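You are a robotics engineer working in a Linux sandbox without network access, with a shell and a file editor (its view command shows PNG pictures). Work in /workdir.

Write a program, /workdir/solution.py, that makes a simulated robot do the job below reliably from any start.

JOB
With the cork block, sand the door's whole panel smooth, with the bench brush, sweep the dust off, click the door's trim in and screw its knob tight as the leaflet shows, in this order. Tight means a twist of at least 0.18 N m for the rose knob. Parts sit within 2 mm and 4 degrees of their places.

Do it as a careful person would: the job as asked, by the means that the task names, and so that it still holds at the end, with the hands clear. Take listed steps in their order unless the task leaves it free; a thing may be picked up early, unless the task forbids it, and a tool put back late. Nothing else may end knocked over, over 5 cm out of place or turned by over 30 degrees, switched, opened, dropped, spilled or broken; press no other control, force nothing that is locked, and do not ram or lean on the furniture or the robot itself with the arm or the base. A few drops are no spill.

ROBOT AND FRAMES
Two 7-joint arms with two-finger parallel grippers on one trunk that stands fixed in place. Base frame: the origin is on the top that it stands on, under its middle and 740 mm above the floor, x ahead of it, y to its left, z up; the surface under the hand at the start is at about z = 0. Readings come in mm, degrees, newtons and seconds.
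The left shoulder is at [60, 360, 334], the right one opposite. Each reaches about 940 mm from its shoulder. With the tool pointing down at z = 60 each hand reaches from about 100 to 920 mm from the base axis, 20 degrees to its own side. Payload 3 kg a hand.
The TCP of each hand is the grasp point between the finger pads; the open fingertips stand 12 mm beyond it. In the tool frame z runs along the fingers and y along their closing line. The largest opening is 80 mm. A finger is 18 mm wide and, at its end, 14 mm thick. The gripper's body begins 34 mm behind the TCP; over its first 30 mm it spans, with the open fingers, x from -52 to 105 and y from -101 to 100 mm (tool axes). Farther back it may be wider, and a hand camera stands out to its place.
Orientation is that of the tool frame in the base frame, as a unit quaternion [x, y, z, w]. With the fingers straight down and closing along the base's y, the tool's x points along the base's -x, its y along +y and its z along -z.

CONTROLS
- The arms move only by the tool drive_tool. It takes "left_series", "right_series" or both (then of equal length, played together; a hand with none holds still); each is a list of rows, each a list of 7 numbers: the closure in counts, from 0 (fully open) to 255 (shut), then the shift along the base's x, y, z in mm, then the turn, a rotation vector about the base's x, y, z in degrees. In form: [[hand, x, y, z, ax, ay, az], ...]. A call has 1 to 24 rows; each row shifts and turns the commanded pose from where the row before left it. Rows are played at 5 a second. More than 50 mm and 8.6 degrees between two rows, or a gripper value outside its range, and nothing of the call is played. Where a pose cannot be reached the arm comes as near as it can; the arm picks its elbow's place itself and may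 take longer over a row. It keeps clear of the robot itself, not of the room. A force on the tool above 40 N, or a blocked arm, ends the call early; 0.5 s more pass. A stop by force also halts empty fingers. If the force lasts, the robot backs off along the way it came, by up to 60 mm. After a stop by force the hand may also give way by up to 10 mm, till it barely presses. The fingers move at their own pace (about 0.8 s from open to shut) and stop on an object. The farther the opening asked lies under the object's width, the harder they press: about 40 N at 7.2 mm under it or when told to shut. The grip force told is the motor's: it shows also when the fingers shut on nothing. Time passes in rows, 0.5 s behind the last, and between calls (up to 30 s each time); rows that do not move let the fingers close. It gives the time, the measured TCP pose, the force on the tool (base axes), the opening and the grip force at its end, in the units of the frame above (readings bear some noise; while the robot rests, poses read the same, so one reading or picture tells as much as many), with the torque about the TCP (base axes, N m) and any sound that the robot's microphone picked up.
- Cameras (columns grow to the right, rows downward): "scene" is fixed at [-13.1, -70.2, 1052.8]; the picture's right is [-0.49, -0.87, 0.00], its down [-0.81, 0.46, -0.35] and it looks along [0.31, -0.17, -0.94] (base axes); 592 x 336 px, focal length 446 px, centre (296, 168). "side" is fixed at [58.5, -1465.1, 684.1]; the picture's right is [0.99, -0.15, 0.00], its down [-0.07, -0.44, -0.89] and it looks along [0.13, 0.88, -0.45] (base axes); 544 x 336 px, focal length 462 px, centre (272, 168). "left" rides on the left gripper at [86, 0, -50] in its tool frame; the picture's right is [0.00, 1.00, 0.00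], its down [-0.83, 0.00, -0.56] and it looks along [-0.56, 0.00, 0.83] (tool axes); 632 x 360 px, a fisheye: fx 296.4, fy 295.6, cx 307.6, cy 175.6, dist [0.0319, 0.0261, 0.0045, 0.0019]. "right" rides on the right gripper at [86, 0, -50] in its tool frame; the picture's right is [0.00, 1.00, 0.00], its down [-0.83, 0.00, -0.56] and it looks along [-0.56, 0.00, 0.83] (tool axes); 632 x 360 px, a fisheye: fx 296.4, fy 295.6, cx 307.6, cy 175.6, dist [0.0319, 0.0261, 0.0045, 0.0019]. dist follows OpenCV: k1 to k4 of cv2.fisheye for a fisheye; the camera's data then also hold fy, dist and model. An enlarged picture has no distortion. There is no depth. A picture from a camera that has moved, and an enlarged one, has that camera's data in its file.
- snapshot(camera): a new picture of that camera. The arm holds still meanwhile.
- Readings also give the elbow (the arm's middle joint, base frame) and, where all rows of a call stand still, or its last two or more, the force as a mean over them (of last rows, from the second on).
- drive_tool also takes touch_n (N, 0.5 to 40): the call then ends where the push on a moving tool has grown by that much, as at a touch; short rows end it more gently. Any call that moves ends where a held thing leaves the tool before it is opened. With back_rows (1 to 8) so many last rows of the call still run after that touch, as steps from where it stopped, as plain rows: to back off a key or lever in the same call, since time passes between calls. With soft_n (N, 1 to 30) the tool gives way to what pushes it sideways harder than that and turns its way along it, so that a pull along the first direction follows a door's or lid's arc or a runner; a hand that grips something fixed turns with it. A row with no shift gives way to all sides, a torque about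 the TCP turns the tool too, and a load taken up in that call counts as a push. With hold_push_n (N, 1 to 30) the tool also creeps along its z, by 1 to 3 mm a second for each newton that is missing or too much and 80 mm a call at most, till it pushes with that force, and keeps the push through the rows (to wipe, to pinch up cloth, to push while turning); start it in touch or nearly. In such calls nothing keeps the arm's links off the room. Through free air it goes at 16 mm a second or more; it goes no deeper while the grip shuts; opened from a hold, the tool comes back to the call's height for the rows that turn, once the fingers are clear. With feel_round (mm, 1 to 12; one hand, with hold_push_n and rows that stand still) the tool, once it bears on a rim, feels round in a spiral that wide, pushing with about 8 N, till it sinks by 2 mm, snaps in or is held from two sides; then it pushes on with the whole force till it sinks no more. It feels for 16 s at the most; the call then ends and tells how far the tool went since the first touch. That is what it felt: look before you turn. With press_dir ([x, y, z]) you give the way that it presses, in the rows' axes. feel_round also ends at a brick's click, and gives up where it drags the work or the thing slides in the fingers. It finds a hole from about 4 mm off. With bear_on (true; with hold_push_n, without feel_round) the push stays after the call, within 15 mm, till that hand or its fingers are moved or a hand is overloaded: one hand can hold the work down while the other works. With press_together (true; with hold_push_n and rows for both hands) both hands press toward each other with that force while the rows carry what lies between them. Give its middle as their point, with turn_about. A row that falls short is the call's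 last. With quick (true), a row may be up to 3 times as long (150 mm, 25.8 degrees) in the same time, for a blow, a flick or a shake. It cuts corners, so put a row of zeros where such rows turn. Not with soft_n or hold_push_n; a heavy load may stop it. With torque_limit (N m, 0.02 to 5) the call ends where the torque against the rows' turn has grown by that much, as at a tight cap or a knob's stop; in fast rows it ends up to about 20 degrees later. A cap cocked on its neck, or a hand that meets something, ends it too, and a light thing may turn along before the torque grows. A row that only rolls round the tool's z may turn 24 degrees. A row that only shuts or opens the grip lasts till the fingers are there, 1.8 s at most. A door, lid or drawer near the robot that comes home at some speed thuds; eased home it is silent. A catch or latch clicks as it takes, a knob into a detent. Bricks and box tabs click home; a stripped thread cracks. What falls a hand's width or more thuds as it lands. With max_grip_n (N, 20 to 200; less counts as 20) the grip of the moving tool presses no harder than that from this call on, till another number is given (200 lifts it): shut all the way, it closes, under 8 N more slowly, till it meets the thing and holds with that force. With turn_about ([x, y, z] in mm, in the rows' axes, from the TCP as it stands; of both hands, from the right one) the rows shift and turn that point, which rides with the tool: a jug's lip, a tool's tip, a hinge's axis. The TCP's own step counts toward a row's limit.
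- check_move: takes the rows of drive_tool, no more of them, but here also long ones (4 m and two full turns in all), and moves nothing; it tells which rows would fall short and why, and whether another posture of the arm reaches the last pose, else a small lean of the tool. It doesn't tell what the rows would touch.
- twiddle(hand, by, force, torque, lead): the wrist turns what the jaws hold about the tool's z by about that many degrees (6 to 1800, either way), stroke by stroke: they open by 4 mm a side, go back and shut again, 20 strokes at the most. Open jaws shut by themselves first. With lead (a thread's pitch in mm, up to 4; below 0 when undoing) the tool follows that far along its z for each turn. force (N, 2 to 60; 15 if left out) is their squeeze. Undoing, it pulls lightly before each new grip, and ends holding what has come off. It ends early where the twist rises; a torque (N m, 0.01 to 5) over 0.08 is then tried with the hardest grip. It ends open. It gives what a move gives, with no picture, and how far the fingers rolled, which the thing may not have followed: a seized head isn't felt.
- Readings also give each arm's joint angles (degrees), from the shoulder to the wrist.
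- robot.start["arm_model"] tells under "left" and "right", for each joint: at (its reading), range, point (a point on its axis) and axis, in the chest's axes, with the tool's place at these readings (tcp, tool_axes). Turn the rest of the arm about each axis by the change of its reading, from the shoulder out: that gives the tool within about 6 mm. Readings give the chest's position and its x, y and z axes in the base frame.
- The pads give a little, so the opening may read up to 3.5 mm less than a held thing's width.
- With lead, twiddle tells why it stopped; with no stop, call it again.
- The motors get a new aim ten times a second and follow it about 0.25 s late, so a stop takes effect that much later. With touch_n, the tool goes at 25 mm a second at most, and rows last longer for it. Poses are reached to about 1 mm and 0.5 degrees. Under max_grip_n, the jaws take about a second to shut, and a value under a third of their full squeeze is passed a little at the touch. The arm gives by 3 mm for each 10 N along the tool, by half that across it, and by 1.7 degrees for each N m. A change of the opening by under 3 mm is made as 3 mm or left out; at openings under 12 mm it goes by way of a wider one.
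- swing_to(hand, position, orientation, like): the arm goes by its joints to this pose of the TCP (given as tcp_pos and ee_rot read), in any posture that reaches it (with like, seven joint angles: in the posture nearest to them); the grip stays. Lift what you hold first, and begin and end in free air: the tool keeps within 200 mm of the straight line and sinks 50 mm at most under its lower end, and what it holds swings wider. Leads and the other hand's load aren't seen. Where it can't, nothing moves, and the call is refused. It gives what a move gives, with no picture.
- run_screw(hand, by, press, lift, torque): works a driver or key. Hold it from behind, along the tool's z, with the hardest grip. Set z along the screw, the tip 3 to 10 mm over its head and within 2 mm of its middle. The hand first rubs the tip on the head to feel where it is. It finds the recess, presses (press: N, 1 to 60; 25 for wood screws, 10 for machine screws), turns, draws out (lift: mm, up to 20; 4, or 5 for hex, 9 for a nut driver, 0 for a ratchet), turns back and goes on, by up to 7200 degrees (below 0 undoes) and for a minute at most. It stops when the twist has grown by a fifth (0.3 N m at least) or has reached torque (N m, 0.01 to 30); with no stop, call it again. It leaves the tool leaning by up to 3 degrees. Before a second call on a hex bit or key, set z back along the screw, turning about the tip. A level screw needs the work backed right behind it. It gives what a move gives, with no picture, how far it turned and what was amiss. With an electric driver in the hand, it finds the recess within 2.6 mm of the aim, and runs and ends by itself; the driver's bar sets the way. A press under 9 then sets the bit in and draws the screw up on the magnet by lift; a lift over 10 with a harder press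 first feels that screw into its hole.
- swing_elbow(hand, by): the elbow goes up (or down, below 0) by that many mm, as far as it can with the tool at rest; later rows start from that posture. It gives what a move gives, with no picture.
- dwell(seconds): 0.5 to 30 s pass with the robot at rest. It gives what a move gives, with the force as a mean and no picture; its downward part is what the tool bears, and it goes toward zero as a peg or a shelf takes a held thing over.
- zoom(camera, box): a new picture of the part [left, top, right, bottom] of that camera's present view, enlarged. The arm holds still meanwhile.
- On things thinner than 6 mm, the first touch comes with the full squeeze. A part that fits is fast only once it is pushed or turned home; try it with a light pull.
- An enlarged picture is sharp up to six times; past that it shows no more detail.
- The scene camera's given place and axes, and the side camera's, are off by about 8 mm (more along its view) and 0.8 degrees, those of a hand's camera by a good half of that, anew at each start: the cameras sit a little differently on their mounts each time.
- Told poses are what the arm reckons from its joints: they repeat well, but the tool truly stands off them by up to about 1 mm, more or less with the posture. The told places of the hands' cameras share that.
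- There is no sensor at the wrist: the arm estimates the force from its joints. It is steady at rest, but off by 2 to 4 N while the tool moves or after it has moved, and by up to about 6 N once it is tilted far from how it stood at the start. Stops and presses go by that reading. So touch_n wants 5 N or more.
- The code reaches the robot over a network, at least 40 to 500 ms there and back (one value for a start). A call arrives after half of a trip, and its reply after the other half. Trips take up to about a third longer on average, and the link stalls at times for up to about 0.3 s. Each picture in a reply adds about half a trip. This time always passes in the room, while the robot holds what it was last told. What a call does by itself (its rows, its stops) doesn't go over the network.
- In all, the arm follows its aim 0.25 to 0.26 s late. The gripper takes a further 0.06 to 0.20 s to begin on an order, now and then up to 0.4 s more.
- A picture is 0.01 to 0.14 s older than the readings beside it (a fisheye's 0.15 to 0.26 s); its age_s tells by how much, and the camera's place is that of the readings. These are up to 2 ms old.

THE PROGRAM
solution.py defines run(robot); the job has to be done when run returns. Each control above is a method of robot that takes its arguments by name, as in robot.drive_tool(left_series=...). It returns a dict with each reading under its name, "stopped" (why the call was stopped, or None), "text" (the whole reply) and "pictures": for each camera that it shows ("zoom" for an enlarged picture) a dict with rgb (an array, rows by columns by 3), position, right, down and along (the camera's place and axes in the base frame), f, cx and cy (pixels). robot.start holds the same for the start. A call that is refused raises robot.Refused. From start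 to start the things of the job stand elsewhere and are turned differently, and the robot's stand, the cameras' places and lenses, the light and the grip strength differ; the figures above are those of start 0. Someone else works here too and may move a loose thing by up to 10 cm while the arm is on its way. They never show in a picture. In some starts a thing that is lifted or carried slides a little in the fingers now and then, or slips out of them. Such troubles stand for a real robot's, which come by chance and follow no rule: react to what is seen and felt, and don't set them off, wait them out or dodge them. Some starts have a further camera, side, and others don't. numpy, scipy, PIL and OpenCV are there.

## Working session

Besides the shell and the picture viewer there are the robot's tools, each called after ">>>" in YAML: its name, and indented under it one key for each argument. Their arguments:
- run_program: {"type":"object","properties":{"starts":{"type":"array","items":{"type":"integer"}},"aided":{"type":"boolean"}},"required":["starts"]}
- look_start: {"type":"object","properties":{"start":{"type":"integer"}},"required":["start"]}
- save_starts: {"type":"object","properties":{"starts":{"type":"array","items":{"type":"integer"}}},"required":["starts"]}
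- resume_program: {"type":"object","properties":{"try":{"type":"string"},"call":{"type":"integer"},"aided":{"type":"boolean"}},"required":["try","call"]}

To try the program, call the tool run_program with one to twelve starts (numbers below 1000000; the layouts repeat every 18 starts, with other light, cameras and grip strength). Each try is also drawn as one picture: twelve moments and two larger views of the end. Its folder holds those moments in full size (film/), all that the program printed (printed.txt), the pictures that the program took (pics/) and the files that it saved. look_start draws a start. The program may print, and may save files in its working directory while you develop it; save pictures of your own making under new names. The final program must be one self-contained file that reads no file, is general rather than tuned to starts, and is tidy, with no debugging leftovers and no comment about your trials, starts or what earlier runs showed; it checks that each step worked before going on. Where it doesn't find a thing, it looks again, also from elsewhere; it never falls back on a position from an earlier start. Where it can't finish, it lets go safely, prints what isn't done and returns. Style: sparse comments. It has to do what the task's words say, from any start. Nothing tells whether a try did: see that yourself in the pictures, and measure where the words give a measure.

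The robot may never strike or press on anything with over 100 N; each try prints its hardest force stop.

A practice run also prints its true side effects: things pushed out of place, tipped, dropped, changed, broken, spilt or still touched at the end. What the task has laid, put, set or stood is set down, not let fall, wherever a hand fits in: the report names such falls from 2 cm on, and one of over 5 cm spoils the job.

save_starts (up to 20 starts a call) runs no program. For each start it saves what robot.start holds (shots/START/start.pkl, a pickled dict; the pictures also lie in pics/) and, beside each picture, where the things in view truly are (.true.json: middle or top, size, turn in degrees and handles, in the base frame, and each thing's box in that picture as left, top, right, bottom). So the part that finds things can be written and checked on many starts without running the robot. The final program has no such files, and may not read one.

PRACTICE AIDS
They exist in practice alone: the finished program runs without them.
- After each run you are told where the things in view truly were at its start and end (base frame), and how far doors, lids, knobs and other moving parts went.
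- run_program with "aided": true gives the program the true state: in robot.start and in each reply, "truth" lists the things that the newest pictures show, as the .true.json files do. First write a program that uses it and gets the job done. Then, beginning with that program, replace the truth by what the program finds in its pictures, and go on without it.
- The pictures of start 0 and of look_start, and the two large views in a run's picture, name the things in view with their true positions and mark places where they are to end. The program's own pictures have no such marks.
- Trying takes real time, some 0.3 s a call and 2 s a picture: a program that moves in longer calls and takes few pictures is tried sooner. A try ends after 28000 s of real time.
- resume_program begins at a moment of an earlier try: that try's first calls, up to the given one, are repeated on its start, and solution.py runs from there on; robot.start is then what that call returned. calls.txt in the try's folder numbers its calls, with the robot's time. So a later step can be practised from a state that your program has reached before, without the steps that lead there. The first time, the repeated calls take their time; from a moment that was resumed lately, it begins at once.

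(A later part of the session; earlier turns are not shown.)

>>> run_program:
  starts: [70,71,72,73,74,75,76,77,78,79,80,81]

```text
start 70: the program ran to its end; ended at 1063 s after 474 calls; force stops 2, the hardest at 40 N; side effects: none; picture: runs/062_start70/film.png
truly, at the start (base frame, mm): cork block middle [307.0, -575.0, 20.0], turned -2.0 degrees; rough door paint middle [335.0, -284.0, 31.0], turned -90.0 degrees; bench brush middle [270.0, -669.0, 25.0], turned 14.0 degrees; door dust middle [335.0, -284.0, 31.0], turned -90.0 degrees; leaf backplate middle [520.0, -655.0, 6.0], turned -125.0 degrees; corner rose middle [375.0, 115.0, 10.0], turned -91.0 degrees; corner rose middle [390.0, 49.0, 10.0], turned -59.0 degrees; corner rose middle [554.0, 107.0, 10.0], turned -92.0 degrees; corner rose middle [544.0, 38.0, 10.0], turned -98.0 degrees; long beading strip middle [279.0, -75.0, 8.0], turned -4.0 degrees; long beading strip middle [386.0, -16.0, 8.0], turned -5.0 degrees; short beading strip middle [265.0, 42.0, 8.0], turned -94.0 degrees; short beading strip middle [258.0, 107.0, 8.0], turned -110.0 degrees; rose knob middle [413.0, -580.0, 33.0], turned -94.0 degrees; knob holder middle [413.0, -580.0, 13.0], turned -94.0 degrees; door leaflet middle [590.0, -367.0, 133.0], turned -88.0 degrees
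truly, at the end (base frame, mm): cork block middle [308.0, -578.0, 20.0], turned -3.0 degrees; rough door paint middle [335.0, -284.0, 31.0], turned -90.0 degrees; bench brush middle [271.0, -670.0, 25.0], turned 12.0 degrees; door dust middle [335.0, -284.0, 31.0], turned -90.0 degrees; leaf backplate middle [335.0, -447.0, 30.0], turned 90.0 degrees; corner rose middle [261.0, -172.0, 35.0], turned -90.0 degrees; corner rose middle [261.0, -396.0, 35.0], turned -90.0 degrees; corner rose middle [409.0, -172.0, 35.0], turned -90.0 degrees; corner rose middle [409.0, -396.0, 35.0], turned -90.0 degrees; long beading strip middle [409.0, -284.0, 33.0], turned -90.0 degrees; long beading strip middle [261.0, -284.0, 33.0], turned -90.0 degrees; short beading strip middle [335.0, -396.0, 33.0], turned -90.0 degrees; short beading strip middle [335.0, -172.0, 33.0], turned -90.0 degrees; rose knob middle [335.0, -447.0, 43.0], turned -110.0 degrees; foam roller middle [385.0, 570.0, 50.0], turned 0.0 degrees; ribbed sleeve middle [395.0, 670.0, 48.0], turned 0.0 degrees
The job is done.

start 71: the program ran to its end; ended at 893 s after 468 calls; force stops 0; side effects: none; picture: runs/062_start71/film.png
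truly, at the start (base frame, mm): cork block middle [384.0, -557.0, 20.0], turned 1.0 degrees; rough door paint middle [335.0, -284.0, 31.0], turned -90.0 degrees; bench brush middle [278.0, -671.0, 25.0], turned 9.0 degrees; door dust middle [335.0, -284.0, 31.0], turned -90.0 degrees; leaf backplate middle [521.0, -631.0, 6.0], turned -102.0 degrees; corner rose middle [385.0, 106.0, 10.0], turned -99.0 degrees; corner rose middle [388.0, 55.0, 10.0], turned -80.0 degrees; corner rose middle [537.0, 116.0, 10.0], turned -67.0 degrees; corner rose middle [554.0, 30.0, 10.0], turned -110.0 degrees; long beading strip middle [322.0, -74.0, 8.0], turned 4.0 degrees; long beading strip middle [281.0, -18.0, 8.0], turned -2.0 degrees; short beading strip middle [264.0, 56.0, 8.0], turned -92.0 degrees; short beading strip middle [264.0, 116.0, 8.0], turned -97.0 degrees; rose knob middle [546.0, -531.0, 33.0], turned -122.0 degrees; knob holder middle [546.0, -531.0, 13.0], turned -122.0 degrees; door leaflet middle [608.0, -221.0, 133.0], turned -88.0 degrees
truly, at the end (base frame, mm): cork block middle [385.0, -560.0, 20.0], turned 1.0 degrees; rough door paint middle [335.0, -284.0, 31.0], turned -90.0 degrees; bench brush middle [278.0, -673.0, 25.0], turned 9.0 degrees; door dust middle [335.0, -284.0, 31.0], turned -90.0 degrees; leaf backplate middle [335.0, -447.0, 30.0], turned -90.0 degrees; corner rose middle [261.0, -396.0, 35.0], turned -180.0 degrees; corner rose middle [409.0, -396.0, 35.0], turned -90.0 degrees; corner rose middle [261.0, -172.0, 35.0], turned -90.0 degrees; corner rose middle [409.0, -172.0, 35.0], turned -90.0 degrees; long beading strip middle [409.0, -284.0, 33.0], turned -90.0 degrees; long beading strip middle [261.0, -284.0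, 33.0], turned -90.0 degrees; short beading strip middle [335.0, -396.0, 33.0], turned -90.0 degrees; short beading strip middle [335.0, -172.0, 33.0], turned -90.0 degrees; rose knob middle [335.0, -447.0, 43.0], turned -148.0 degrees; foam roller middle [385.0, 570.0, 50.0], turned 0.0 degrees; ribbed sleeve middle [395.0, 670.0, 48.0], turned 0.0 degrees
The job is done.

start 72: the program ran to its end; ended at 934 s after 463 calls; force stops 2, the hardest at 40 N; side effects: none; picture: runs/062_start72/film.png
truly, at the start (base frame, mm): cork block middle [285.0, -575.0, 20.0], turned 10.0 degrees; rough door paint middle [335.0, -284.0, 31.0], turned -90.0 degrees; bench brush middle [218.0, -677.0, 25.0], turned -18.0 degrees; door dust middle [335.0, -284.0, 31.0], turned -90.0 degrees; leaf backplate middle [346.0, -671.0, 6.0], turned -82.0 degrees; corner rose middle [345.0, 103.0, 10.0], turned -61.0 degrees; corner rose middle [358.0, 31.0, 10.0], turned -85.0 degrees; corner rose middle [562.0, 47.0, 10.0], turned -117.0 degrees; corner rose middle [448.0, 72.0, 10.0], turned -59.0 degrees; long beading strip middle [421.0, -60.0, 8.0], turned -3.0 degrees; long beading strip middle [334.0, -18.0, 8.0], turned 4.0 degrees; short beading strip middle [261.0, 24.0, 8.0], turned -86.0 degrees; short beading strip middle [233.0, 80.0, 8.0], turned -64.0 degrees; rose knob middle [409.0, -561.0, 33.0], turned -90.0 degrees; knob holder middle [409.0, -561.0, 13.0], turned -90.0 degrees; door leaflet middle [585.0, -343.0, 133.0], turned -92.0 degrees
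truly, at the end (base frame, mm): cork block middle [285.0, -574.0, 20.0], turned 10.0 degrees; rough door paint middle [335.0, -284.0, 31.0], turned -90.0 degrees; bench brush middle [219.0, -677.0, 25.0], turned -18.0 degrees; door dust middle [335.0, -284.0, 31.0], turned -90.0 degrees; leaf backplate middle [335.0, -447.0, 30.0], turned -90.0 degrees; corner rose middle [409.0, -396.0, 35.0], turned -90.0 degrees; corner rose middle [409.0, -172.0, 35.0], turned -90.0 degrees; corner rose middle [261.0, -172.0, 35.0], turned -90.0 degrees; corner rose middle [261.0, -396.0, 35.0], turned -90.0 degrees; long beading strip middle [409.0, -284.0, 33.0], turned -90.0 degrees; long beading strip middle [261.0, -284.0, 33.0], turned -90.0 degrees; short beading strip middle [335.0, -172.0, 33.0], turned -90.0 degrees; short beading strip middle [335.0, -396.0, 33.0], turned -90.0 degrees; rose knob middle [335.0, -447.0, 43.0], turned -110.0 degrees; foam roller middle [385.0, 570.0, 50.0], turned 0.0 degrees; ribbed sleeve middle [395.0, 670.0, 48.0], turned 0.0 degrees
The job is done.

start 73: the program ran to its end; ended at 915 s after 483 calls; force stops 2, the hardest at 40 N; side effects: none; picture: runs/062_start73/film.png
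truly, at the start (base frame, mm): cork block middle [337.0, -560.0, 20.0], turned 4.0 degrees; rough door paint middle [335.0, -284.0, 31.0], turned -90.0 degrees; bench brush middle [310.0, -656.0, 25.0], turned -3.0 degrees; door dust middle [335.0, -284.0, 31.0], turned -90.0 degrees; leaf backplate middle [487.0, -629.0, 6.0], turned -90.0 degrees; corner rose middle [293.0, 111.0, 10.0], turned -114.0 degrees; corner rose middle [346.0, 38.0, 10.0], turned -109.0 degrees; corner rose middle [523.0, 116.0, 10.0], turned -129.0 degrees; corner rose middle [409.0, 86.0, 10.0], turned -64.0 degrees; long beading strip middle [352.0, -74.0, 8.0], turned -5.0 degrees; long beading strip middle [414.0, -20.0, 8.0], turned -2.0 degrees; short beading strip middle [209.0, 19.0, 8.0], turned -81.0 degrees; short beading strip middle [175.0, 81.0, 8.0], turned -63.0 degrees; rose knob middle [464.0, -559.0, 33.0], turned -66.0 degrees; door leaflet middle [581.0, -269.0, 133.0], turned -90.0 degrees; knob holder middle [464.0, -559.0, 13.0], turned -66.0 degrees
truly, at the end (base frame, mm): cork block middle [338.0, -562.0, 20.0], turned 4.0 degrees; rough door paint middle [335.0, -284.0, 31.0], turned -90.0 degrees; bench brush middle [311.0, -656.0, 25.0], turned -3.0 degrees; door dust middle [335.0, -284.0, 31.0], turned -90.0 degrees; leaf backplate middle [335.0, -447.0, 30.0], turned -90.0 degrees; corner rose middle [409.0, -396.0, 35.0], turned -90.0 degrees; corner rose middle [261.0, -172.0, 35.0], turned -90.0 degrees; corner rose middle [409.0, -172.0, 35.0], turned -90.0 degrees; corner rose middle [261.0, -396.0, 35.0], turned -90.0 degrees; long beading strip middle [409.0, -284.0, 33.0], turned -90.0 degrees; long beading strip middle [261.0, -284.0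, 33.0], turned -90.0 degrees; short beading strip middle [335.0, -172.0, 33.0], turned -90.0 degrees; short beading strip middle [335.0, -396.0, 33.0], turned -90.0 degrees; rose knob middle [335.0, -447.0, 43.0], turned -90.0 degrees; foam roller middle [385.0, 570.0, 50.0], turned 0.0 degrees; rose sleeve middle [285.0, 670.0, 48.0], turned 0.0 degrees
The job is done.

start 74: the program ran to its end; ended at 1002 s after 483 calls; force stops 2, the hardest at 40 N; side effects: none; picture: runs/062_start74/film.png
truly, at the start (base frame, mm): cork block middle [289.0, -582.0, 20.0], turned 18.0 degrees; rough door paint middle [335.0, -284.0, 31.0], turned -90.0 degrees; bench brush middle [304.0, -669.0, 25.0], turned -5.0 degrees; door dust middle [335.0, -284.0, 31.0], turned -90.0 degrees; leaf backplate middle [421.0, -576.0, 6.0], turned -103.0 degrees; corner rose middle [293.0, 89.0, 10.0], turned -112.0 degrees; corner rose middle [378.0, 44.0, 10.0], turned -105.0 degrees; corner rose middle [521.0, 82.0, 10.0], turned -129.0 degrees; corner rose middle [441.0, 45.0, 10.0], turned -61.0 degrees; long beading strip middle [319.0, -77.0, 8.0], turned -4.0 degrees; long beading strip middle [395.0, -7.0, 8.0], turned -2.0 degrees; short beading strip middle [162.0, 25.0, 8.0], turned -102.0 degrees; short beading strip middle [202.0, -37.0, 8.0], turned -95.0 degrees; rose knob middle [505.0, -575.0, 33.0], turned -87.0 degrees; door leaflet middle [592.0, -255.0, 133.0], turned -93.0 degrees; knob holder middle [505.0, -575.0, 13.0], turned -87.0 degrees
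truly, at the end (base frame, mm): cork block middle [290.0, -582.0, 20.0], turned 18.0 degrees; rough door paint middle [335.0, -284.0, 31.0], turned -90.0 degrees; bench brush middle [306.0, -669.0, 25.0], turned -6.0 degrees; door dust middle [335.0, -284.0, 31.0], turned -90.0 degrees; leaf backplate middle [335.0, -447.0, 30.0], turned -90.0 degrees; corner rose middle [261.0, -172.0, 35.0], turned -90.0 degrees; corner rose middle [409.0, -172.0, 35.0], turned -90.0 degrees; corner rose middle [409.0, -396.0, 35.0], turned -90.0 degrees; corner rose middle [261.0, -396.0, 35.0], turned -90.0 degrees; long beading strip middle [409.0, -284.0, 33.0], turned -90.0 degrees; long beading strip middle [261.0, -284.0, 33.0], turned -90.0 degrees; short beading strip middle [335.0, -172.0, 33.0], turned -90.0 degrees; short beading strip middle [335.0, -396.0, 33.0], turned -90.0 degrees; rose knob middle [335.0, -447.0, 43.0], turned -116.0 degrees; foam roller middle [385.0, 570.0, 50.0], turned 0.0 degrees; ribbed sleeve middle [395.0, 670.0, 48.0], turned 0.0 degrees
The job is done.

start 75: the program ran to its end; ended at 1088 s after 561 calls; force stops 4, the hardest at 40 N; side effects: none; picture: runs/062_start75/film.png
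truly, at the start (base frame, mm): cork block middle [208.0, -550.0, 20.0], turned -24.0 degrees; rough door paint middle [335.0, -284.0, 31.0], turned -90.0 degrees; bench brush middle [245.0, -667.0, 25.0], turned 16.0 degrees; door dust middle [335.0, -284.0, 31.0], turned -90.0 degrees; leaf backplate middle [365.0, -677.0, 6.0], turned -83.0 degrees; corner rose middle [391.0, 91.0, 10.0], turned -95.0 degrees; corner rose middle [383.0, 40.0, 10.0], turned -104.0 degrees; corner rose middle [527.0, -6.0, 10.0], turned -82.0 degrees; corner rose middle [439.0, 38.0, 10.0], turned -60.0 degrees; long beading strip middle [325.0, -73.0, 8.0], turned 2.0 degrees; long beading strip middle [377.0, -12.0, 8.0], turned -3.0 degrees; short beading strip middle [210.0, -5.0, 8.0], turned -112.0 degrees; short beading strip middle [294.0, 79.0, 8.0], turned -56.0 degrees; rose knob middle [514.0, -568.0, 33.0], turned -92.0 degrees; door leaflet middle [575.0, -255.0, 133.0], turned -87.0 degrees; knob holder middle [514.0, -568.0, 13.0], turned -92.0 degrees
truly, at the end (base frame, mm): cork block middle [208.0, -551.0, 20.0], turned -23.0 degrees; rough door paint middle [335.0, -284.0, 31.0], turned -90.0 degrees; bench brush middle [245.0, -668.0, 25.0], turned 15.0 degrees; door dust middle [335.0, -284.0, 31.0], turned -90.0 degrees; leaf backplate middle [335.0, -447.0, 30.0], turned -90.0 degrees; corner rose middle [261.0, -172.0, 35.0], turned -90.0 degrees; corner rose middle [409.0, -396.0, 35.0], turned -90.0 degrees; corner rose middle [409.0, -172.0, 35.0], turned -90.0 degrees; corner rose middle [261.0, -396.0, 35.0], turned -90.0 degrees; long beading strip middle [409.0, -284.0, 33.0], turned -90.0 degrees; long beading strip middle [261.0, -284.0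, 33.0], turned -90.0 degrees; short beading strip middle [335.0, -172.0, 33.0], turned -90.0 degrees; short beading strip middle [335.0, -396.0, 33.0], turned -90.0 degrees; rose knob middle [335.0, -447.0, 43.0], turned -112.0 degrees; foam roller middle [385.0, 570.0, 50.0], turned 0.0 degrees; rose sleeve middle [285.0, 670.0, 48.0], turned 0.0 degrees
Trouble: the plate did not go into its pocket
The job is done.

start 76: the program ran to its end; ended at 1062 s after 471 calls; force stops 2, the hardest at 40 N; side effects: none; picture: runs/062_start76/film.png
truly, at the start (base frame, mm): cork block middle [178.0, -587.0, 20.0], turned 28.0 degrees; rough door paint middle [335.0, -284.0, 31.0], turned -90.0 degrees; bench brush middle [225.0, -677.0, 25.0], turned -6.0 degrees; door dust middle [335.0, -284.0, 31.0], turned -90.0 degrees; leaf backplate middle [534.0, -641.0, 6.0], turned -66.0 degrees; corner rose middle [369.0, 99.0, 10.0], turned -81.0 degrees; corner rose middle [503.0, 38.0, 10.0], turned -58.0 degrees; corner rose middle [489.0, 100.0, 10.0], turned -61.0 degrees; corner rose middle [427.0, -45.0, 10.0], turned -67.0 degrees; long beading strip middle [264.0, -78.0, 8.0], turned -3.0 degrees; long beading strip middle [292.0, -15.0, 8.0], turned 8.0 degrees; short beading strip middle [264.0, 36.0, 8.0], turned -88.0 degrees; short beading strip middle [239.0, 98.0, 8.0], turned -66.0 degrees; rose knob middle [569.0, -544.0, 33.0], turned -129.0 degrees; door leaflet middle [602.0, -209.0, 133.0], turned -90.0 degrees; knob holder middle [569.0, -544.0, 13.0], turned -129.0 degrees
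truly, at the end (base frame, mm): cork block middle [218.0, -598.0, 20.0], turned 25.0 degrees; rough door paint middle [335.0, -284.0, 31.0], turned -90.0 degrees; bench brush middle [226.0, -677.0, 25.0], turned -6.0 degrees; door dust middle [335.0, -284.0, 31.0], turned -90.0 degrees; leaf backplate middle [335.0, -447.0, 30.0], turned -90.0 degrees; corner rose middle [261.0, -396.0, 35.0], turned -90.0 degrees; corner rose middle [261.0, -172.0, 35.0], turned -90.0 degrees; corner rose middle [409.0, -172.0, 35.0], turned -90.0 degrees; corner rose middle [409.0, -396.0, 35.0], turned -90.0 degrees; long beading strip middle [409.0, -284.0, 33.0], turned -90.0 degrees; long beading strip middle [261.0, -284.0, 33.0], turned -90.0 degrees; short beading strip middle [335.0, -172.0, 33.0], turned -90.0 degrees; short beading strip middle [335.0, -396.0, 33.0], turned -90.0 degrees; rose knob middle [335.0, -447.0, 43.0], turned -149.0 degrees; foam roller middle [385.0, 570.0, 50.0], turned 0.0 degrees; roller frame middle [325.0, 400.0, 74.0], turned -90.0 degrees
The job is done.

start 77: the program ran to its end; ended at 1286 s after 577 calls; force stops 1, the hardest at 40 N; side effects: none; picture: runs/062_start77/film.png
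truly, at the start (base frame, mm): cork block middle [189.0, -558.0, 20.0], turned -6.0 degrees; rough door paint middle [335.0, -284.0, 31.0], turned -90.0 degrees; bench brush middle [192.0, -659.0, 25.0], turned -9.0 degrees; door dust middle [335.0, -284.0, 31.0], turned -90.0 degrees; leaf backplate middle [360.0, -608.0, 6.0], turned -80.0 degrees; corner rose middle [374.0, 106.0, 10.0], turned -70.0 degrees; corner rose middle [379.0, 51.0, 10.0], turned -84.0 degrees; corner rose middle [581.0, 73.0, 10.0], turned -65.0 degrees; corner rose middle [434.0, 41.0, 10.0], turned -115.0 degrees; long beading strip middle [297.0, -55.0, 8.0], turned 1.0 degrees; long beading strip middle [282.0, -14.0, 8.0], turned 2.0 degrees; short beading strip middle [166.0, 28.0, 8.0], turned -95.0 degrees; short beading strip middle [243.0, 92.0, 8.0], turned -98.0 degrees; rose knob middle [460.0, -581.0, 33.0], turned -88.0 degrees; door leaflet middle [580.0, -227.0, 133.0], turned -92.0 degrees; knob holder middle [460.0, -581.0, 13.0], turned -88.0 degrees
truly, at the end (base frame, mm): cork block middle [190.0, -559.0, 20.0], turned -6.0 degrees; rough door paint middle [335.0, -284.0, 31.0], turned -90.0 degrees; bench brush middle [257.0, -681.0, 25.0], turned -19.0 degrees; door dust middle [335.0, -284.0, 31.0], turned -90.0 degrees; leaf backplate middle [335.0, -447.0, 30.0], turned -90.0 degrees; corner rose middle [409.0, -172.0, 35.0], turned -90.0 degrees; corner rose middle [409.0, -396.0, 35.0], turned -90.0 degrees; corner rose middle [261.0, -172.0, 35.0], turned -90.0 degrees; corner rose middle [261.0, -396.0, 35.0], turned -90.0 degrees; long beading strip middle [409.0, -284.0, 33.0], turned -90.0 degrees; long beading strip middle [261.0, -284.0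, 33.0], turned -90.0 degrees; short beading strip middle [335.0, -172.0, 33.0], turned -90.0 degrees; short beading strip middle [335.0, -396.0, 33.0], turned -90.0 degrees; rose knob middle [335.0, -447.0, 43.0], turned -104.0 degrees; foam roller middle [385.0, 570.0, 50.0], turned 0.0 degrees; rose sleeve middle [285.0, 670.0, 48.0], turned 0.0 degrees
Trouble: the fingers did not close on the brush
Trouble: the rose slipped out of the fingers
Trouble: the long strip slipped out of the fingers
The job is done.

start 78: the program ran to its end; ended at 942 s after 459 calls; force stops 1, the hardest at 40 N; side effects: none; picture: runs/062_start78/film.png
truly, at the start (base frame, mm): cork block middle [280.0, -562.0, 20.0], turned 10.0 degrees; rough door paint middle [335.0, -284.0, 31.0], turned -90.0 degrees; bench brush middle [295.0, -648.0, 25.0], turned -12.0 degrees; door dust middle [335.0, -284.0, 31.0], turned -90.0 degrees; leaf backplate middle [426.0, -660.0, 6.0], turned -106.0 degrees; corner rose middle [307.0, 33.0, 10.0], turned -95.0 degrees; corner rose middle [378.0, 69.0, 10.0], turned -128.0 degrees; corner rose middle [521.0, 125.0, 10.0], turned -56.0 degrees; corner rose middle [503.0, 43.0, 10.0], turned -95.0 degrees; long beading strip middle [335.0, -81.0, 8.0], turned 1.0 degrees; long beading strip middle [364.0, -32.0, 8.0], turned 4.0 degrees; short beading strip middle [184.0, 53.0, 8.0], turned -103.0 degrees; short beading strip middle [188.0, 99.0, 8.0], turned -92.0 degrees; rose knob middle [510.0, -580.0, 33.0], turned -70.0 degrees; door leaflet middle [597.0, -238.0, 133.0], turned -91.0 degrees; knob holder middle [510.0, -580.0, 13.0], turned -70.0 degrees
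truly, at the end (base frame, mm): cork block middle [280.0, -563.0, 20.0], turned 6.0 degrees; rough door paint middle [335.0, -284.0, 31.0], turned -90.0 degrees; bench brush middle [296.0, -649.0, 25.0], turned -12.0 degrees; door dust middle [335.0, -284.0, 31.0], turned -90.0 degrees; leaf backplate middle [335.0, -447.0, 30.0], turned -90.0 degrees; corner rose middle [261.0, -396.0, 35.0], turned -90.0 degrees; corner rose middle [261.0, -172.0, 35.0], turned -90.0 degrees; corner rose middle [409.0, -396.0, 35.0], turned -90.0 degrees; corner rose middle [409.0, -172.0, 35.0], turned -90.0 degrees; long beading strip middle [409.0, -284.0, 33.0], turned -90.0 degrees; long beading strip middle [261.0, -284.0, 33.0], turned -90.0 degrees; short beading strip middle [335.0, -172.0, 33.0], turned -90.0 degrees; short beading strip middle [335.0, -396.0, 33.0], turned -90.0 degrees; rose knob middle [335.0, -447.0, 43.0], turned -84.0 degrees; foam roller middle [385.0, 570.0, 50.0], turned 0.0 degrees; rose sleeve middle [285.0, 670.0, 48.0], turned 0.0 degrees
The job is done.

start 79: the program ran to its end; ended at 938 s after 474 calls; force stops 0; side effects: none; picture: runs/062_start79/film.png
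truly, at the start (base frame, mm): cork block middle [281.0, -568.0, 20.0], turned -10.0 degrees; rough door paint middle [335.0, -284.0, 31.0], turned -90.0 degrees; bench brush middle [194.0, -677.0, 25.0], turned -8.0 degrees; door dust middle [335.0, -284.0, 31.0], turned -90.0 degrees; leaf backplate middle [525.0, -637.0, 6.0], turned -82.0 degrees; corner rose middle [377.0, 98.0, 10.0], turned -82.0 degrees; corner rose middle [474.0, -30.0, 10.0], turned -83.0 degrees; corner rose middle [464.0, 134.0, 10.0], turned -121.0 degrees; corner rose middle [434.0, 60.0, 10.0], turned -77.0 degrees; long beading strip middle [364.0, -80.0, 8.0], turned -1.0 degrees; long beading strip middle [319.0, -39.0, 8.0], turned 4.0 degrees; short beading strip middle [277.0, 23.0, 8.0], turned -88.0 degrees; short beading strip middle [186.0, 79.0, 8.0], turned -110.0 degrees; rose knob middle [500.0, -549.0, 33.0], turned -60.0 degrees; knob holder middle [500.0, -549.0, 13.0], turned -60.0 degrees; door leaflet middle [610.0, -268.0, 133.0], turned -90.0 degrees
truly, at the end (base frame, mm): cork block middle [282.0, -569.0, 20.0], turned -9.0 degrees; rough door paint middle [335.0, -284.0, 31.0], turned -90.0 degrees; bench brush middle [194.0, -679.0, 25.0], turned -8.0 degrees; door dust middle [335.0, -284.0, 31.0], turned -90.0 degrees; leaf backplate middle [335.0, -447.0, 30.0], turned -90.0 degrees; corner rose middle [409.0, -396.0, 35.0], turned -90.0 degrees; corner rose middle [409.0, -172.0, 35.0], turned -90.0 degrees; corner rose middle [261.0, -172.0, 35.0], turned -90.0 degrees; corner rose middle [261.0, -396.0, 35.0], turned -90.0 degrees; long beading strip middle [409.0, -284.0, 33.0], turned -90.0 degrees; long beading strip middle [261.0, -284.0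, 33.0], turned -90.0 degrees; short beading strip middle [335.0, -396.0, 33.0], turned -90.0 degrees; short beading strip middle [335.0, -172.0, 33.0], turned -90.0 degrees; rose knob middle [335.0, -447.0, 43.0], turned -80.0 degrees; rose sleeve middle [285.0, 670.0, 48.0], turned 0.0 degrees; wooden core middle [265.0, 580.0, 50.0], turned 0.0 degrees
The job is done.

start 80: the program ran to its end; ended at 997 s after 490 calls; force stops 2, the hardest at 40 N; side effects: none; picture: runs/062_start80/film.png
truly, at the start (base frame, mm): cork block middle [399.0, -558.0, 20.0], turned -2.0 degrees; rough door paint middle [335.0, -284.0, 31.0], turned -90.0 degrees; bench brush middle [298.0, -690.0, 25.0], turned 1.0 degrees; door dust middle [335.0, -284.0, 31.0], turned -90.0 degrees; leaf backplate middle [375.0, -636.0, 6.0], turned -91.0 degrees; corner rose middle [329.0, 65.0, 10.0], turned -93.0 degrees; corner rose middle [380.0, 41.0, 10.0], turned -107.0 degrees; corner rose middle [490.0, 133.0, 10.0], turned -132.0 degrees; corner rose middle [526.0, 34.0, 10.0], turned -61.0 degrees; long beading strip middle [317.0, -71.0, 8.0], turned 8.0 degrees; long beading strip middle [363.0, -6.0, 8.0], turned -3.0 degrees; short beading strip middle [179.0, 16.0, 8.0], turned -112.0 degrees; short beading strip middle [242.0, 94.0, 8.0], turned -89.0 degrees; rose knob middle [529.0, -581.0, 33.0], turned -117.0 degrees; knob holder middle [529.0, -581.0, 13.0], turned -117.0 degrees; thumb nut middle [365.0, 165.0, 7.0], turned 0.0 degrees
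truly, at the end (base frame, mm): cork block middle [400.0, -559.0, 20.0], turned 0.0 degrees; rough door paint middle [335.0, -284.0, 31.0], turned -90.0 degrees; bench brush middle [298.0, -691.0, 25.0], turned 0.0 degrees; door dust middle [335.0, -284.0, 31.0], turned -90.0 degrees; leaf backplate middle [335.0, -447.0, 30.0], turned -90.0 degrees; corner rose middle [409.0, -396.0, 35.0], turned -90.0 degrees; corner rose middle [409.0, -172.0, 35.0], turned -90.0 degrees; corner rose middle [261.0, -172.0, 35.0], turned -90.0 degrees; corner rose middle [261.0, -396.0, 35.0], turned -90.0 degrees; long beading strip middle [409.0, -284.0, 33.0], turned -90.0 degrees; long beading strip middle [261.0, -284.0, 33.0], turned -90.0 degrees; short beading strip middle [335.0, -172.0, 33.0], turned -90.0 degrees; short beading strip middle [335.0, -396.0, 33.0], turned -90.0 degrees; rose knob middle [335.0, -447.0, 43.0], turned -152.0 degrees; roller frame middle [325.0, 400.0, 74.0], turned -90.0 degrees; knob holder middle [529.0, -581.0, 13.0], turned -117.0 degrees
Trouble: the knob slipped out of the fingers
The job is done.

start 81: the program ran to its end; ended at 528 s after 264 calls; force stops 0; side effects: none; picture: runs/062_start81/film.png
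truly, at the start (base frame, mm): cork block middle [309.0, -590.0, 20.0], turned 17.0 degrees; rough door paint middle [335.0, -284.0, 31.0], turned -90.0 degrees; bench brush middle [161.0, -609.0, 25.0], turned 29.0 degrees; door dust middle [335.0, -284.0, 31.0], turned -90.0 degrees; leaf backplate middle [561.0, -619.0, 6.0], turned -88.0 degrees; corner rose middle [404.0, 117.0, 10.0], turned -91.0 degrees; corner rose middle [353.0, 88.0, 10.0], turned -122.0 degrees; corner rose middle [532.0, 65.0, 10.0], turned -101.0 degrees; corner rose middle [519.0, 11.0, 10.0], turned -68.0 degrees; long beading strip middle [365.0, -73.0, 8.0], turned -5.0 degrees; long beading strip middle [346.0, -13.0, 8.0], turned 4.0 degrees; short beading strip middle [259.0, 36.0, 8.0], turned -92.0 degrees; short beading strip middle [244.0, 90.0, 8.0], turned -76.0 degrees; rose knob middle [496.0, -539.0, 33.0], turned -76.0 degrees; knob holder middle [496.0, -539.0, 13.0], turned -76.0 degrees; door leaflet middle [590.0, -245.0, 133.0], turned -96.0 degrees
truly, at the end (base frame, mm): cork block middle [311.0, -590.0, 20.0], turned 17.0 degrees; rough door paint middle [335.0, -284.0, 31.0], turned -90.0 degrees; bench brush middle [112.0, -599.0, 18.0], turned 29.0 degrees; door dust middle [335.0, -284.0, 31.0], turned -90.0 degrees; leaf backplate middle [561.0, -619.0, 6.0], turned -88.0 degrees; corner rose middle [404.0, 117.0, 10.0], turned -91.0 degrees; corner rose middle [353.0, 88.0, 10.0], turned -122.0 degrees; corner rose middle [532.0, 65.0, 10.0], turned -101.0 degrees; corner rose middle [519.0, 11.0, 10.0], turned -68.0 degrees; long beading strip middle [365.0, -73.0, 8.0], turned -5.0 degrees; long beading strip middle [346.0, -13.0, 8.0], turned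 4.0 degrees; short beading strip middle [259.0, 36.0, 8.0], turned -92.0 degrees; short beading strip middle [244.0, 90.0, 8.0], turned -76.0 degrees; rose knob middle [496.0, -539.0, 33.0], turned -76.0 degrees; foam roller middle [385.0, 570.0, 50.0], turned 0.0 degrees; knob holder middle [496.0, -539.0, 13.0], turned -76.0 degrees
Trouble: the fingers did not close on the brush
Trouble: no brush was seen that can be taken
Trouble: no brush was seen that can be taken
Trouble: no brush was seen that can be taken
Trouble: no brush was seen that can be taken
Trouble: no brush was seen that can be taken
Not done: sweeping the dust off; clicking in a rose; clicking in a rose; clicking in a rose; clicking in a rose; clicking in a long strip; clicking in a long strip; clicking in a short strip; clicking in a short strip; clicking in a plate; setting the knob in; screwing the knob tight
```

View /workdir/runs/062_start81/film.png

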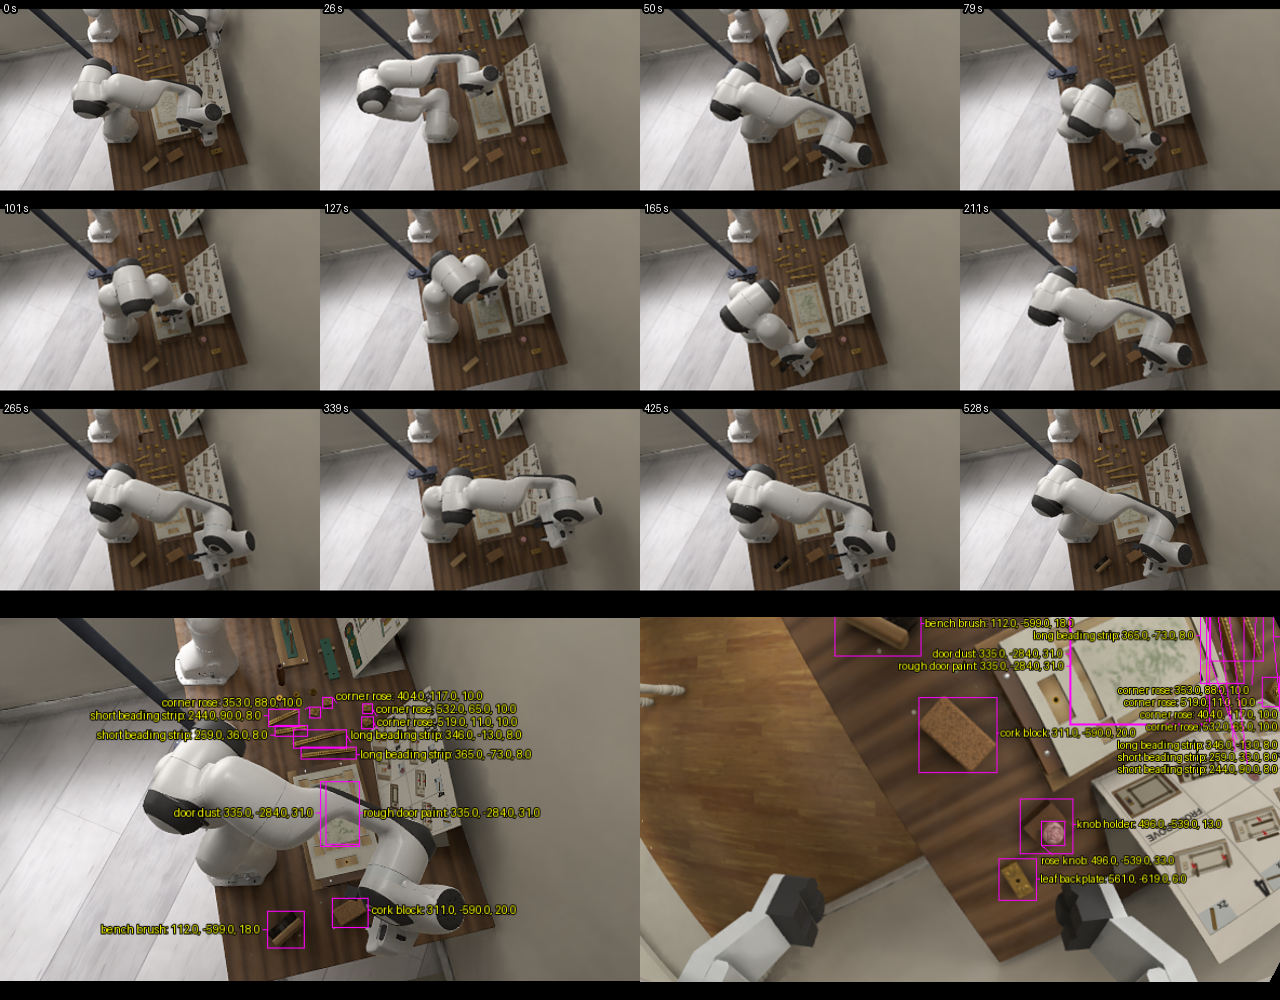

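```bash
cd /workdir && cp -r src /tmp/src_062 && ls runs/062_start81 runs/062_start81/pics | head -80; sed -n 60,130p runs/062_start81/calls.txt | cut -c1-220
```

```text
runs/062_start81:
calls.txt
film
film.png
pics
printed.txt
solution.py

runs/062_start81/pics:
000_left.json
000_left.png
000_right.json
000_right.png
000_scene.json
000_scene.png
000_side.json
000_side.png
007_right.json
007_right.png
011_zoom.json
011_zoom.png
013_zoom.json
013_zoom.png
016_zoom.json
016_zoom.png
018_zoom.json
018_zoom.png
021_zoom.json
021_zoom.png
023_zoom.json
023_zoom.png
027_right.json
027_right.png
033_zoom.json
033_zoom.png
036_zoom.json
036_zoom.png
038_zoom.json
038_zoom.png
041_zoom.json
041_zoom.png
051_zoom.json
051_zoom.png
055_zoom.json
055_zoom.png
100_zoom.json
100_zoom.png
103_zoom.json
103_zoom.png
107_zoom.json
107_zoom.png
120_zoom.json
120_zoom.png
125_zoom.json
125_zoom.png
128_zoom.json
128_zoom.png
132_zoom.json
132_zoom.png
138_zoom.json
138_zoom.png
144_zoom.json
144_zoom.png
156_zoom.json
156_zoom.png
159_zoom.json
159_zoom.png
164_zoom.json
164_zoom.png
176_zoom.json
176_zoom.png
179_zoom.json
179_zoom.png
184_zoom.json
184_zoom.png
187_zoom.json
187_zoom.png
190_zoom.json
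190_zoom.png
196_zoom.json
60 113.6 s drive_tool
61 116.8 s drive_tool
62 120.0 s drive_tool
63 121.3 s drive_tool
64 122.5 s drive_tool
65 123.7 s drive_tool
66 125.0 s drive_tool
67 127.2 s drive_tool
68 128.4 s drive_tool
69 129.6 s drive_tool
70 130.9 s drive_tool
71 132.3 s drive_tool
72 136.3 s drive_tool
73 140.6 s drive_tool
74 141.6 s drive_tool
75 143.2 s drive_tool
76 147.4 s drive_tool
77 148.5 s drive_tool
78 148.6 s zoom
79 153.5 s drive_tool
80 154.3 s drive_tool
81 154.5 s zoom
82 155.8 s drive_tool
83 160.9 s drive_tool
84 161.0 s zoom
85 162.1 s drive_tool
86 163.5 s drive_tool
87 165.1 s drive_tool
88 166.8 s drive_tool
89 170.2 s drive_tool
90 171.5 s drive_tool
91 172.5 s drive_tool
92 174.3 s drive_tool
93 179.6 s drive_tool
94 181.0 s drive_tool
95 181.1 s zoom
96 187.1 s drive_tool
97 187.9 s drive_tool
98 188.7 s drive_tool
99 188.8 s zoom
100 193.1 s drive_tool
101 193.9 s drive_tool
102 194.0 s zoom
103 197.7 s drive_tool
104 198.5 s drive_tool
105 198.6 s zoom
106 204.9 s drive_tool
107 207.9 s swing_to
108 210.7 s drive_tool
109 211.6 s drive_tool
110 211.7 s zoom
111 217.8 s drive_tool
112 219.6 s swing_to
113 222.1 s drive_tool
114 222.9 s drive_tool
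115 223.0 s zoom
116 226.0 s drive_tool
117 231.4 s drive_tool
118 232.6 s drive_tool
119 236.9 s drive_tool
120 241.5 s drive_tool
121 243.3 s drive_tool
122 248.9 s drive_tool
123 250.2 s drive_tool
124 251.8 s drive_tool
125 252.0 s zoom
126 255.0 s drive_tool
127 255.9 s drive_tool
128 256.0 s zoom
129 257.4 s drive_tool
130 258.4 s drive_tool
```

```bash
cd /workdir && cat src/e_scene.py
```

```text
def surface(T, box, gap=5):
    """Points on the top and the sides of a box."""
    points = grid(*[np.linspace(low, high, int((high - low) / gap) + 2) for low, high in np.reshape(box, (3, 2))])
    return carry(T, points[(points == box[1::2]).any(1) | (points == box[::2])[:, :2].any(1)])


def clearance(T, boxes, points):
    """Distance from the nearest point to the boxes of a frame; below zero where a point lies inside one."""
    limits = np.reshape(boxes, (-1, 3, 2))
    local = carry(inv(T), points)
    local = local[((local > limits.min((0, 2)) - 12) & (local < limits.max((0, 2)) + 12)).all(1)].T[:, None]
    out = np.maximum(limits[..., 0].T[..., None] - local, local - limits[..., 1].T[..., None])
    return (norm(np.maximum(out, 0), axis=0) + np.minimum(out.max(0), 0)).min(initial=12)


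def hand_boxes(width):
    return BODY_BOXES + finger_boxes(width)


def crowding(T, boxes, points):
    return max(10 - clearance(T, boxes, points), 0) ** 2 / 4


class Scene:
    """The door, what has been fitted to it, and what the last survey showed round it."""

    def __init__(self, door, shoulders):
        self.door, self.floor = door, door[2, 3] - DOOR_HEIGHT
        turn, z = grid(np.radians(np.arange(-120, 121, 7)), np.arange(0, 450, 15)).T
        column = np.c_[np.where(z < 250, 103, 125)[:, None] * np.c_[np.cos(turn), np.sin(turn)], z]
        self.columns = [column + shoulder * (1, 1, 0) for shoulder in shoulders]
        self.fitted, self.things, self.feet = [], [], {}
        self.clutter = np.zeros((0, 3))

    def over_door(self, p):
        x, y, _ = carry(inv(self.door), p)
        return DOOR[0] < x < DOOR[1] and DOOR[2] < y < DOOR[3]

    def level(self, p):
        """Height of whatever a thing at this place would rest on."""
        points = self.obstacles()
        return points[norm(points[:, :2] - p[:2], axis=1) < 6, 2].max(initial=self.floor)

    def hide(self, view, things, grow):
        for thing in things:
            view.hidden |= view.cover(carry(thing.pose, corners(*box_of(thing.kind))), grow)

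    def find(self, view, kinds, centre, half):
        """The loose things of these kinds that a view shows."""
        self.hide(view, self.fitted, 3)
        things = []
        for on_door, level in enumerate((self.floor, self.door[2, 3])):
            found = [find_tool(view, kind, level, centre, half) for kind in kinds if kind in TOOLS]
            if 'knob' in kinds:
                found.append(find_knob(view, max(level, self.floor + SIZE['holder'][2] - STUD_LENGTH)))
            if set(kinds) & set(TRIM):
                masks = blobs(likeness(view, 'trim', level), 500 / pixel_size(view, level) ** 2)
                found += [fit_trim(view, mask, level) for mask in masks
                          if self.over_door(view.ground(pixels(mask).mean(0), self.door[2, 3] + 6)[0]) == on_door]
            things += [thing for thing in found
                       if thing and thing.kind in kinds and self.over_door(thing.pose[:3, 3]) == on_door]
        return things

    def update(self, view, spot):
        self.feet[spot] = find_feet(view, self.door)
        self.things = self.find(view, SIZE, view.eye, 400)
        self.things += [Thing('holder', pose((*T[:2, 3], self.floor))) for kind, T in self.things if kind == 'knob']
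        self.hide(view, self.things, 5)
        view.hidden |= view.cover(carry(self.door, np.concatenate([corners(*box) for box in JIG])), 5)
        self.clutter = find_clutter(view, self.floor)

    def candidates(self, kind):
        """The things of a kind; one that lies on the door comes before all others."""
        things = [thing for thing in self.things if thing.kind == kind]
        return [thing for thing in things if self.over_door(thing.pose[:3, 3])] or things

    def backdrop(self):
        """Points on the leaflets and the wall."""
        feet = np.concatenate(list(self.feet.values()))
        leaflets = (feet[:, None] + np.outer(np.arange(0, 266, 12), (0.51, 0, 1))).reshape(-1, 3)
        back = feet[:, 0].max(initial=feet[:, 0].min(initial=self.door[0, 3] + 200) + 200)
        return np.r_[leaflets, grid([back], np.arange(-900, 600, 20), np.arange(0, 700, 20))]

    def obstacles(self, but=None):
        points = [surface(self.door, box, 8) for box in JIG] + [self.clutter, self.backdrop(), *self.columns]
        points += [surface(thing.pose, box_of(thing.kind)) for thing in self.things + self.fitted if thing is not but]
        return np.concatenate(points)

    def free_places(self, kind, near):
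        """Clear spots of the bench beside the door, round a point."""
        points, reach = self.obstacles(), SIZE[kind][0] / 2 + 35
        x, y = self.door[:2, 3]
        spots = grid(x + np.arange(-100, 101, 25), y + np.sign(near[1] - y) * np.arange(230, 381, 25), [self.floor])
        return [pose(p) for p in spots if clearance(pose(p), [(-reach, reach, -50, 50, 0, 60)], points) > 0][::2]

    def slides(self, kind, T):
        """Where a thing can be slid to without meeting anything or leaving what it rests on; the nearest first."""
        points, box, ends = self.obstacles(), [(*box_of(kind)[:4], 5, 40)], []
        least, farthest = min(clearance(T, box, points), 2) - 2, max(abs(T[1, 3] - self.door[1, 3]), 380)
        for yaw in range(0, 360, 45):
            for k in range(1, 7):
                end = T @ pose(carry(pose(yaw=yaw), (15 * k, 0, 0)))
                off = abs(self.level(end[:3, 3]) - T[2, 3]) > 3 or abs(end[1, 3] - self.door[1, 3]) > farthest
                if off or clearance(end, box, points) < least:
                    break
                ends.append((k, end))
        return [end for k, end in sorted(ends, key=lambda pair: pair[0]) if k > 1]


# For each kind: how high over its underside the fingertips end, how the hand may be turned and shifted on it,
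# and the gap between it and each open finger.
GRIPS = {'rose': (5, (0, 90, 180, 270), (0,), 9),
         'long strip': (4.5, (0, 180), (-15, -30, 0), 9),
         'short strip': (4.5, (0, 180), (0, -15, 15, -30, 30), 9),
         'plate': (4, (0, 90, 180, 270), (0,), 9),
         'cork block': (14, (0, 180), (0,), 9),
         'brush': (27, (0, 180), (0,), 9),
         'knob': (29, range(0, 360, 15), (0,), 9)}
ASTRAY_GRIPS = {'rose': (4, (0, 90, 180, 270), (0, -8, 8), 8),
                'long strip': (4, (0, 180), (0, -20, 20, -40, 40, -60, 60), 9),
                'short strip': (4, (0, 180), (0, -20, 20, -40, 40), 9),
                'plate': (3.5, (0, 90, 180, 270), (0, -8, 8), 8),
                'cork block': (20, (0, 180), (0, -20, 20), 12),
                'brush': (14, (0, 180), (0, -20, 20), 21),
                'knob': (2, (0, 180), (0,), 9)}

Grip = namedtuple('Grip', 'kind hand width opening')
Plan = namedtuple('Plan', 'cost arm thing grip place')
PITCHES, AWKWARD, NO_PLAN = (20, 10, 28, 0), 30, Plan(90, None, None, None, None)


def make_grip(kind, tips, yaw, shift, pitch, gap):
    """A grip gives the hand's pose in the thing's frame."""
    hand = pose(yaw=yaw) @ pose((shift, 0, 0), 0, pitch)
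    hand[2, 3] = tips - carry(hand, corners(-9, 9, 0, 0, -FINGERTIP, 0))[:, 2].min()
    width = SIZE[kind][yaw % 180 == 0]
    return Grip(kind, hand, width, min(width + 2 * gap, 80))


def pointing(p, yaw, pitch, roll=0.0):
    """The hand's pose with the lowest edge of its shut fingertips on a point."""
    hand = pose((0, 0, 0), yaw, pitch, roll)
    return pose(p - carry(hand, (9 * np.sign(round(pitch)), 0, -FINGERTIP))) @ hand


def grips(kind, table, pitches):
    """Ways to hold a thing, each with its cost."""
    tips, yaws, shifts, gap = table[kind]
    for yaw, shift, pitch, narrow in product(yaws, shifts, pitches, (0, 1)):
        grip = make_grip(kind, tips, yaw, shift, pitch, gap - 4 * narrow)
        yield abs(pitch - 17) / 10 + abs(shift - shifts[0]) / 10 + narrow + (grip.width > 60), grip


def best_plan(scene, arms, things, places, table=GRIPS, pitches=PITCHES, preference=8):
    """The easiest way to take one of these things to one of these places; the first place is preferred."""
    best, backdrop = NO_PLAN, scene.backdrop()
    for thing in things:
        obstacles = scene.obstacles(but=thing)
        for (arm, change), (cost, grip) in product(arms.items(), grips(thing.kind, table, pitches)):
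            pick = thing.pose @ grip.hand
            cost += change + max(arm.strain(raised(pick, dz)) for dz in (0, CLOSE_UP))
            if cost < best.cost:
                cost += max(crowding(raised(pick, dz), hand_boxes(width), obstacles)
                            for dz, width in ((0, grip.opening), (50, 80), (CLOSE_UP, 80)))
                cost += max(crowding(arm.wrist(raised(pick, dz)), FOREARM_BOXES, backdrop) for dz in (0, 50))
            for k, place in enumerate(places if cost < best.cost else []):
                put = place @ grip.hand
                total = cost + preference * (k > 0) + max(arm.strain(raised(put, dz)) for dz in (0, 40))
                if total < best.cost:
                    total += crowding(raised(put, 8), hand_boxes(grip.width + 8), obstacles)
                if total < best.cost:
                    best = Plan(total, arm, thing, grip, place)
    return best


def first_easy(scene, arms, kind, poses, places, **options):
    """The plan for the first of these poses of a thing that is about as easy as any of them."""
    plans = (best_plan(scene, arms, [Thing(kind, T)], places, **options) for T in poses)
    return min(plans, key=lambda plan: plan.cost // 15, default=NO_PLAN)
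```

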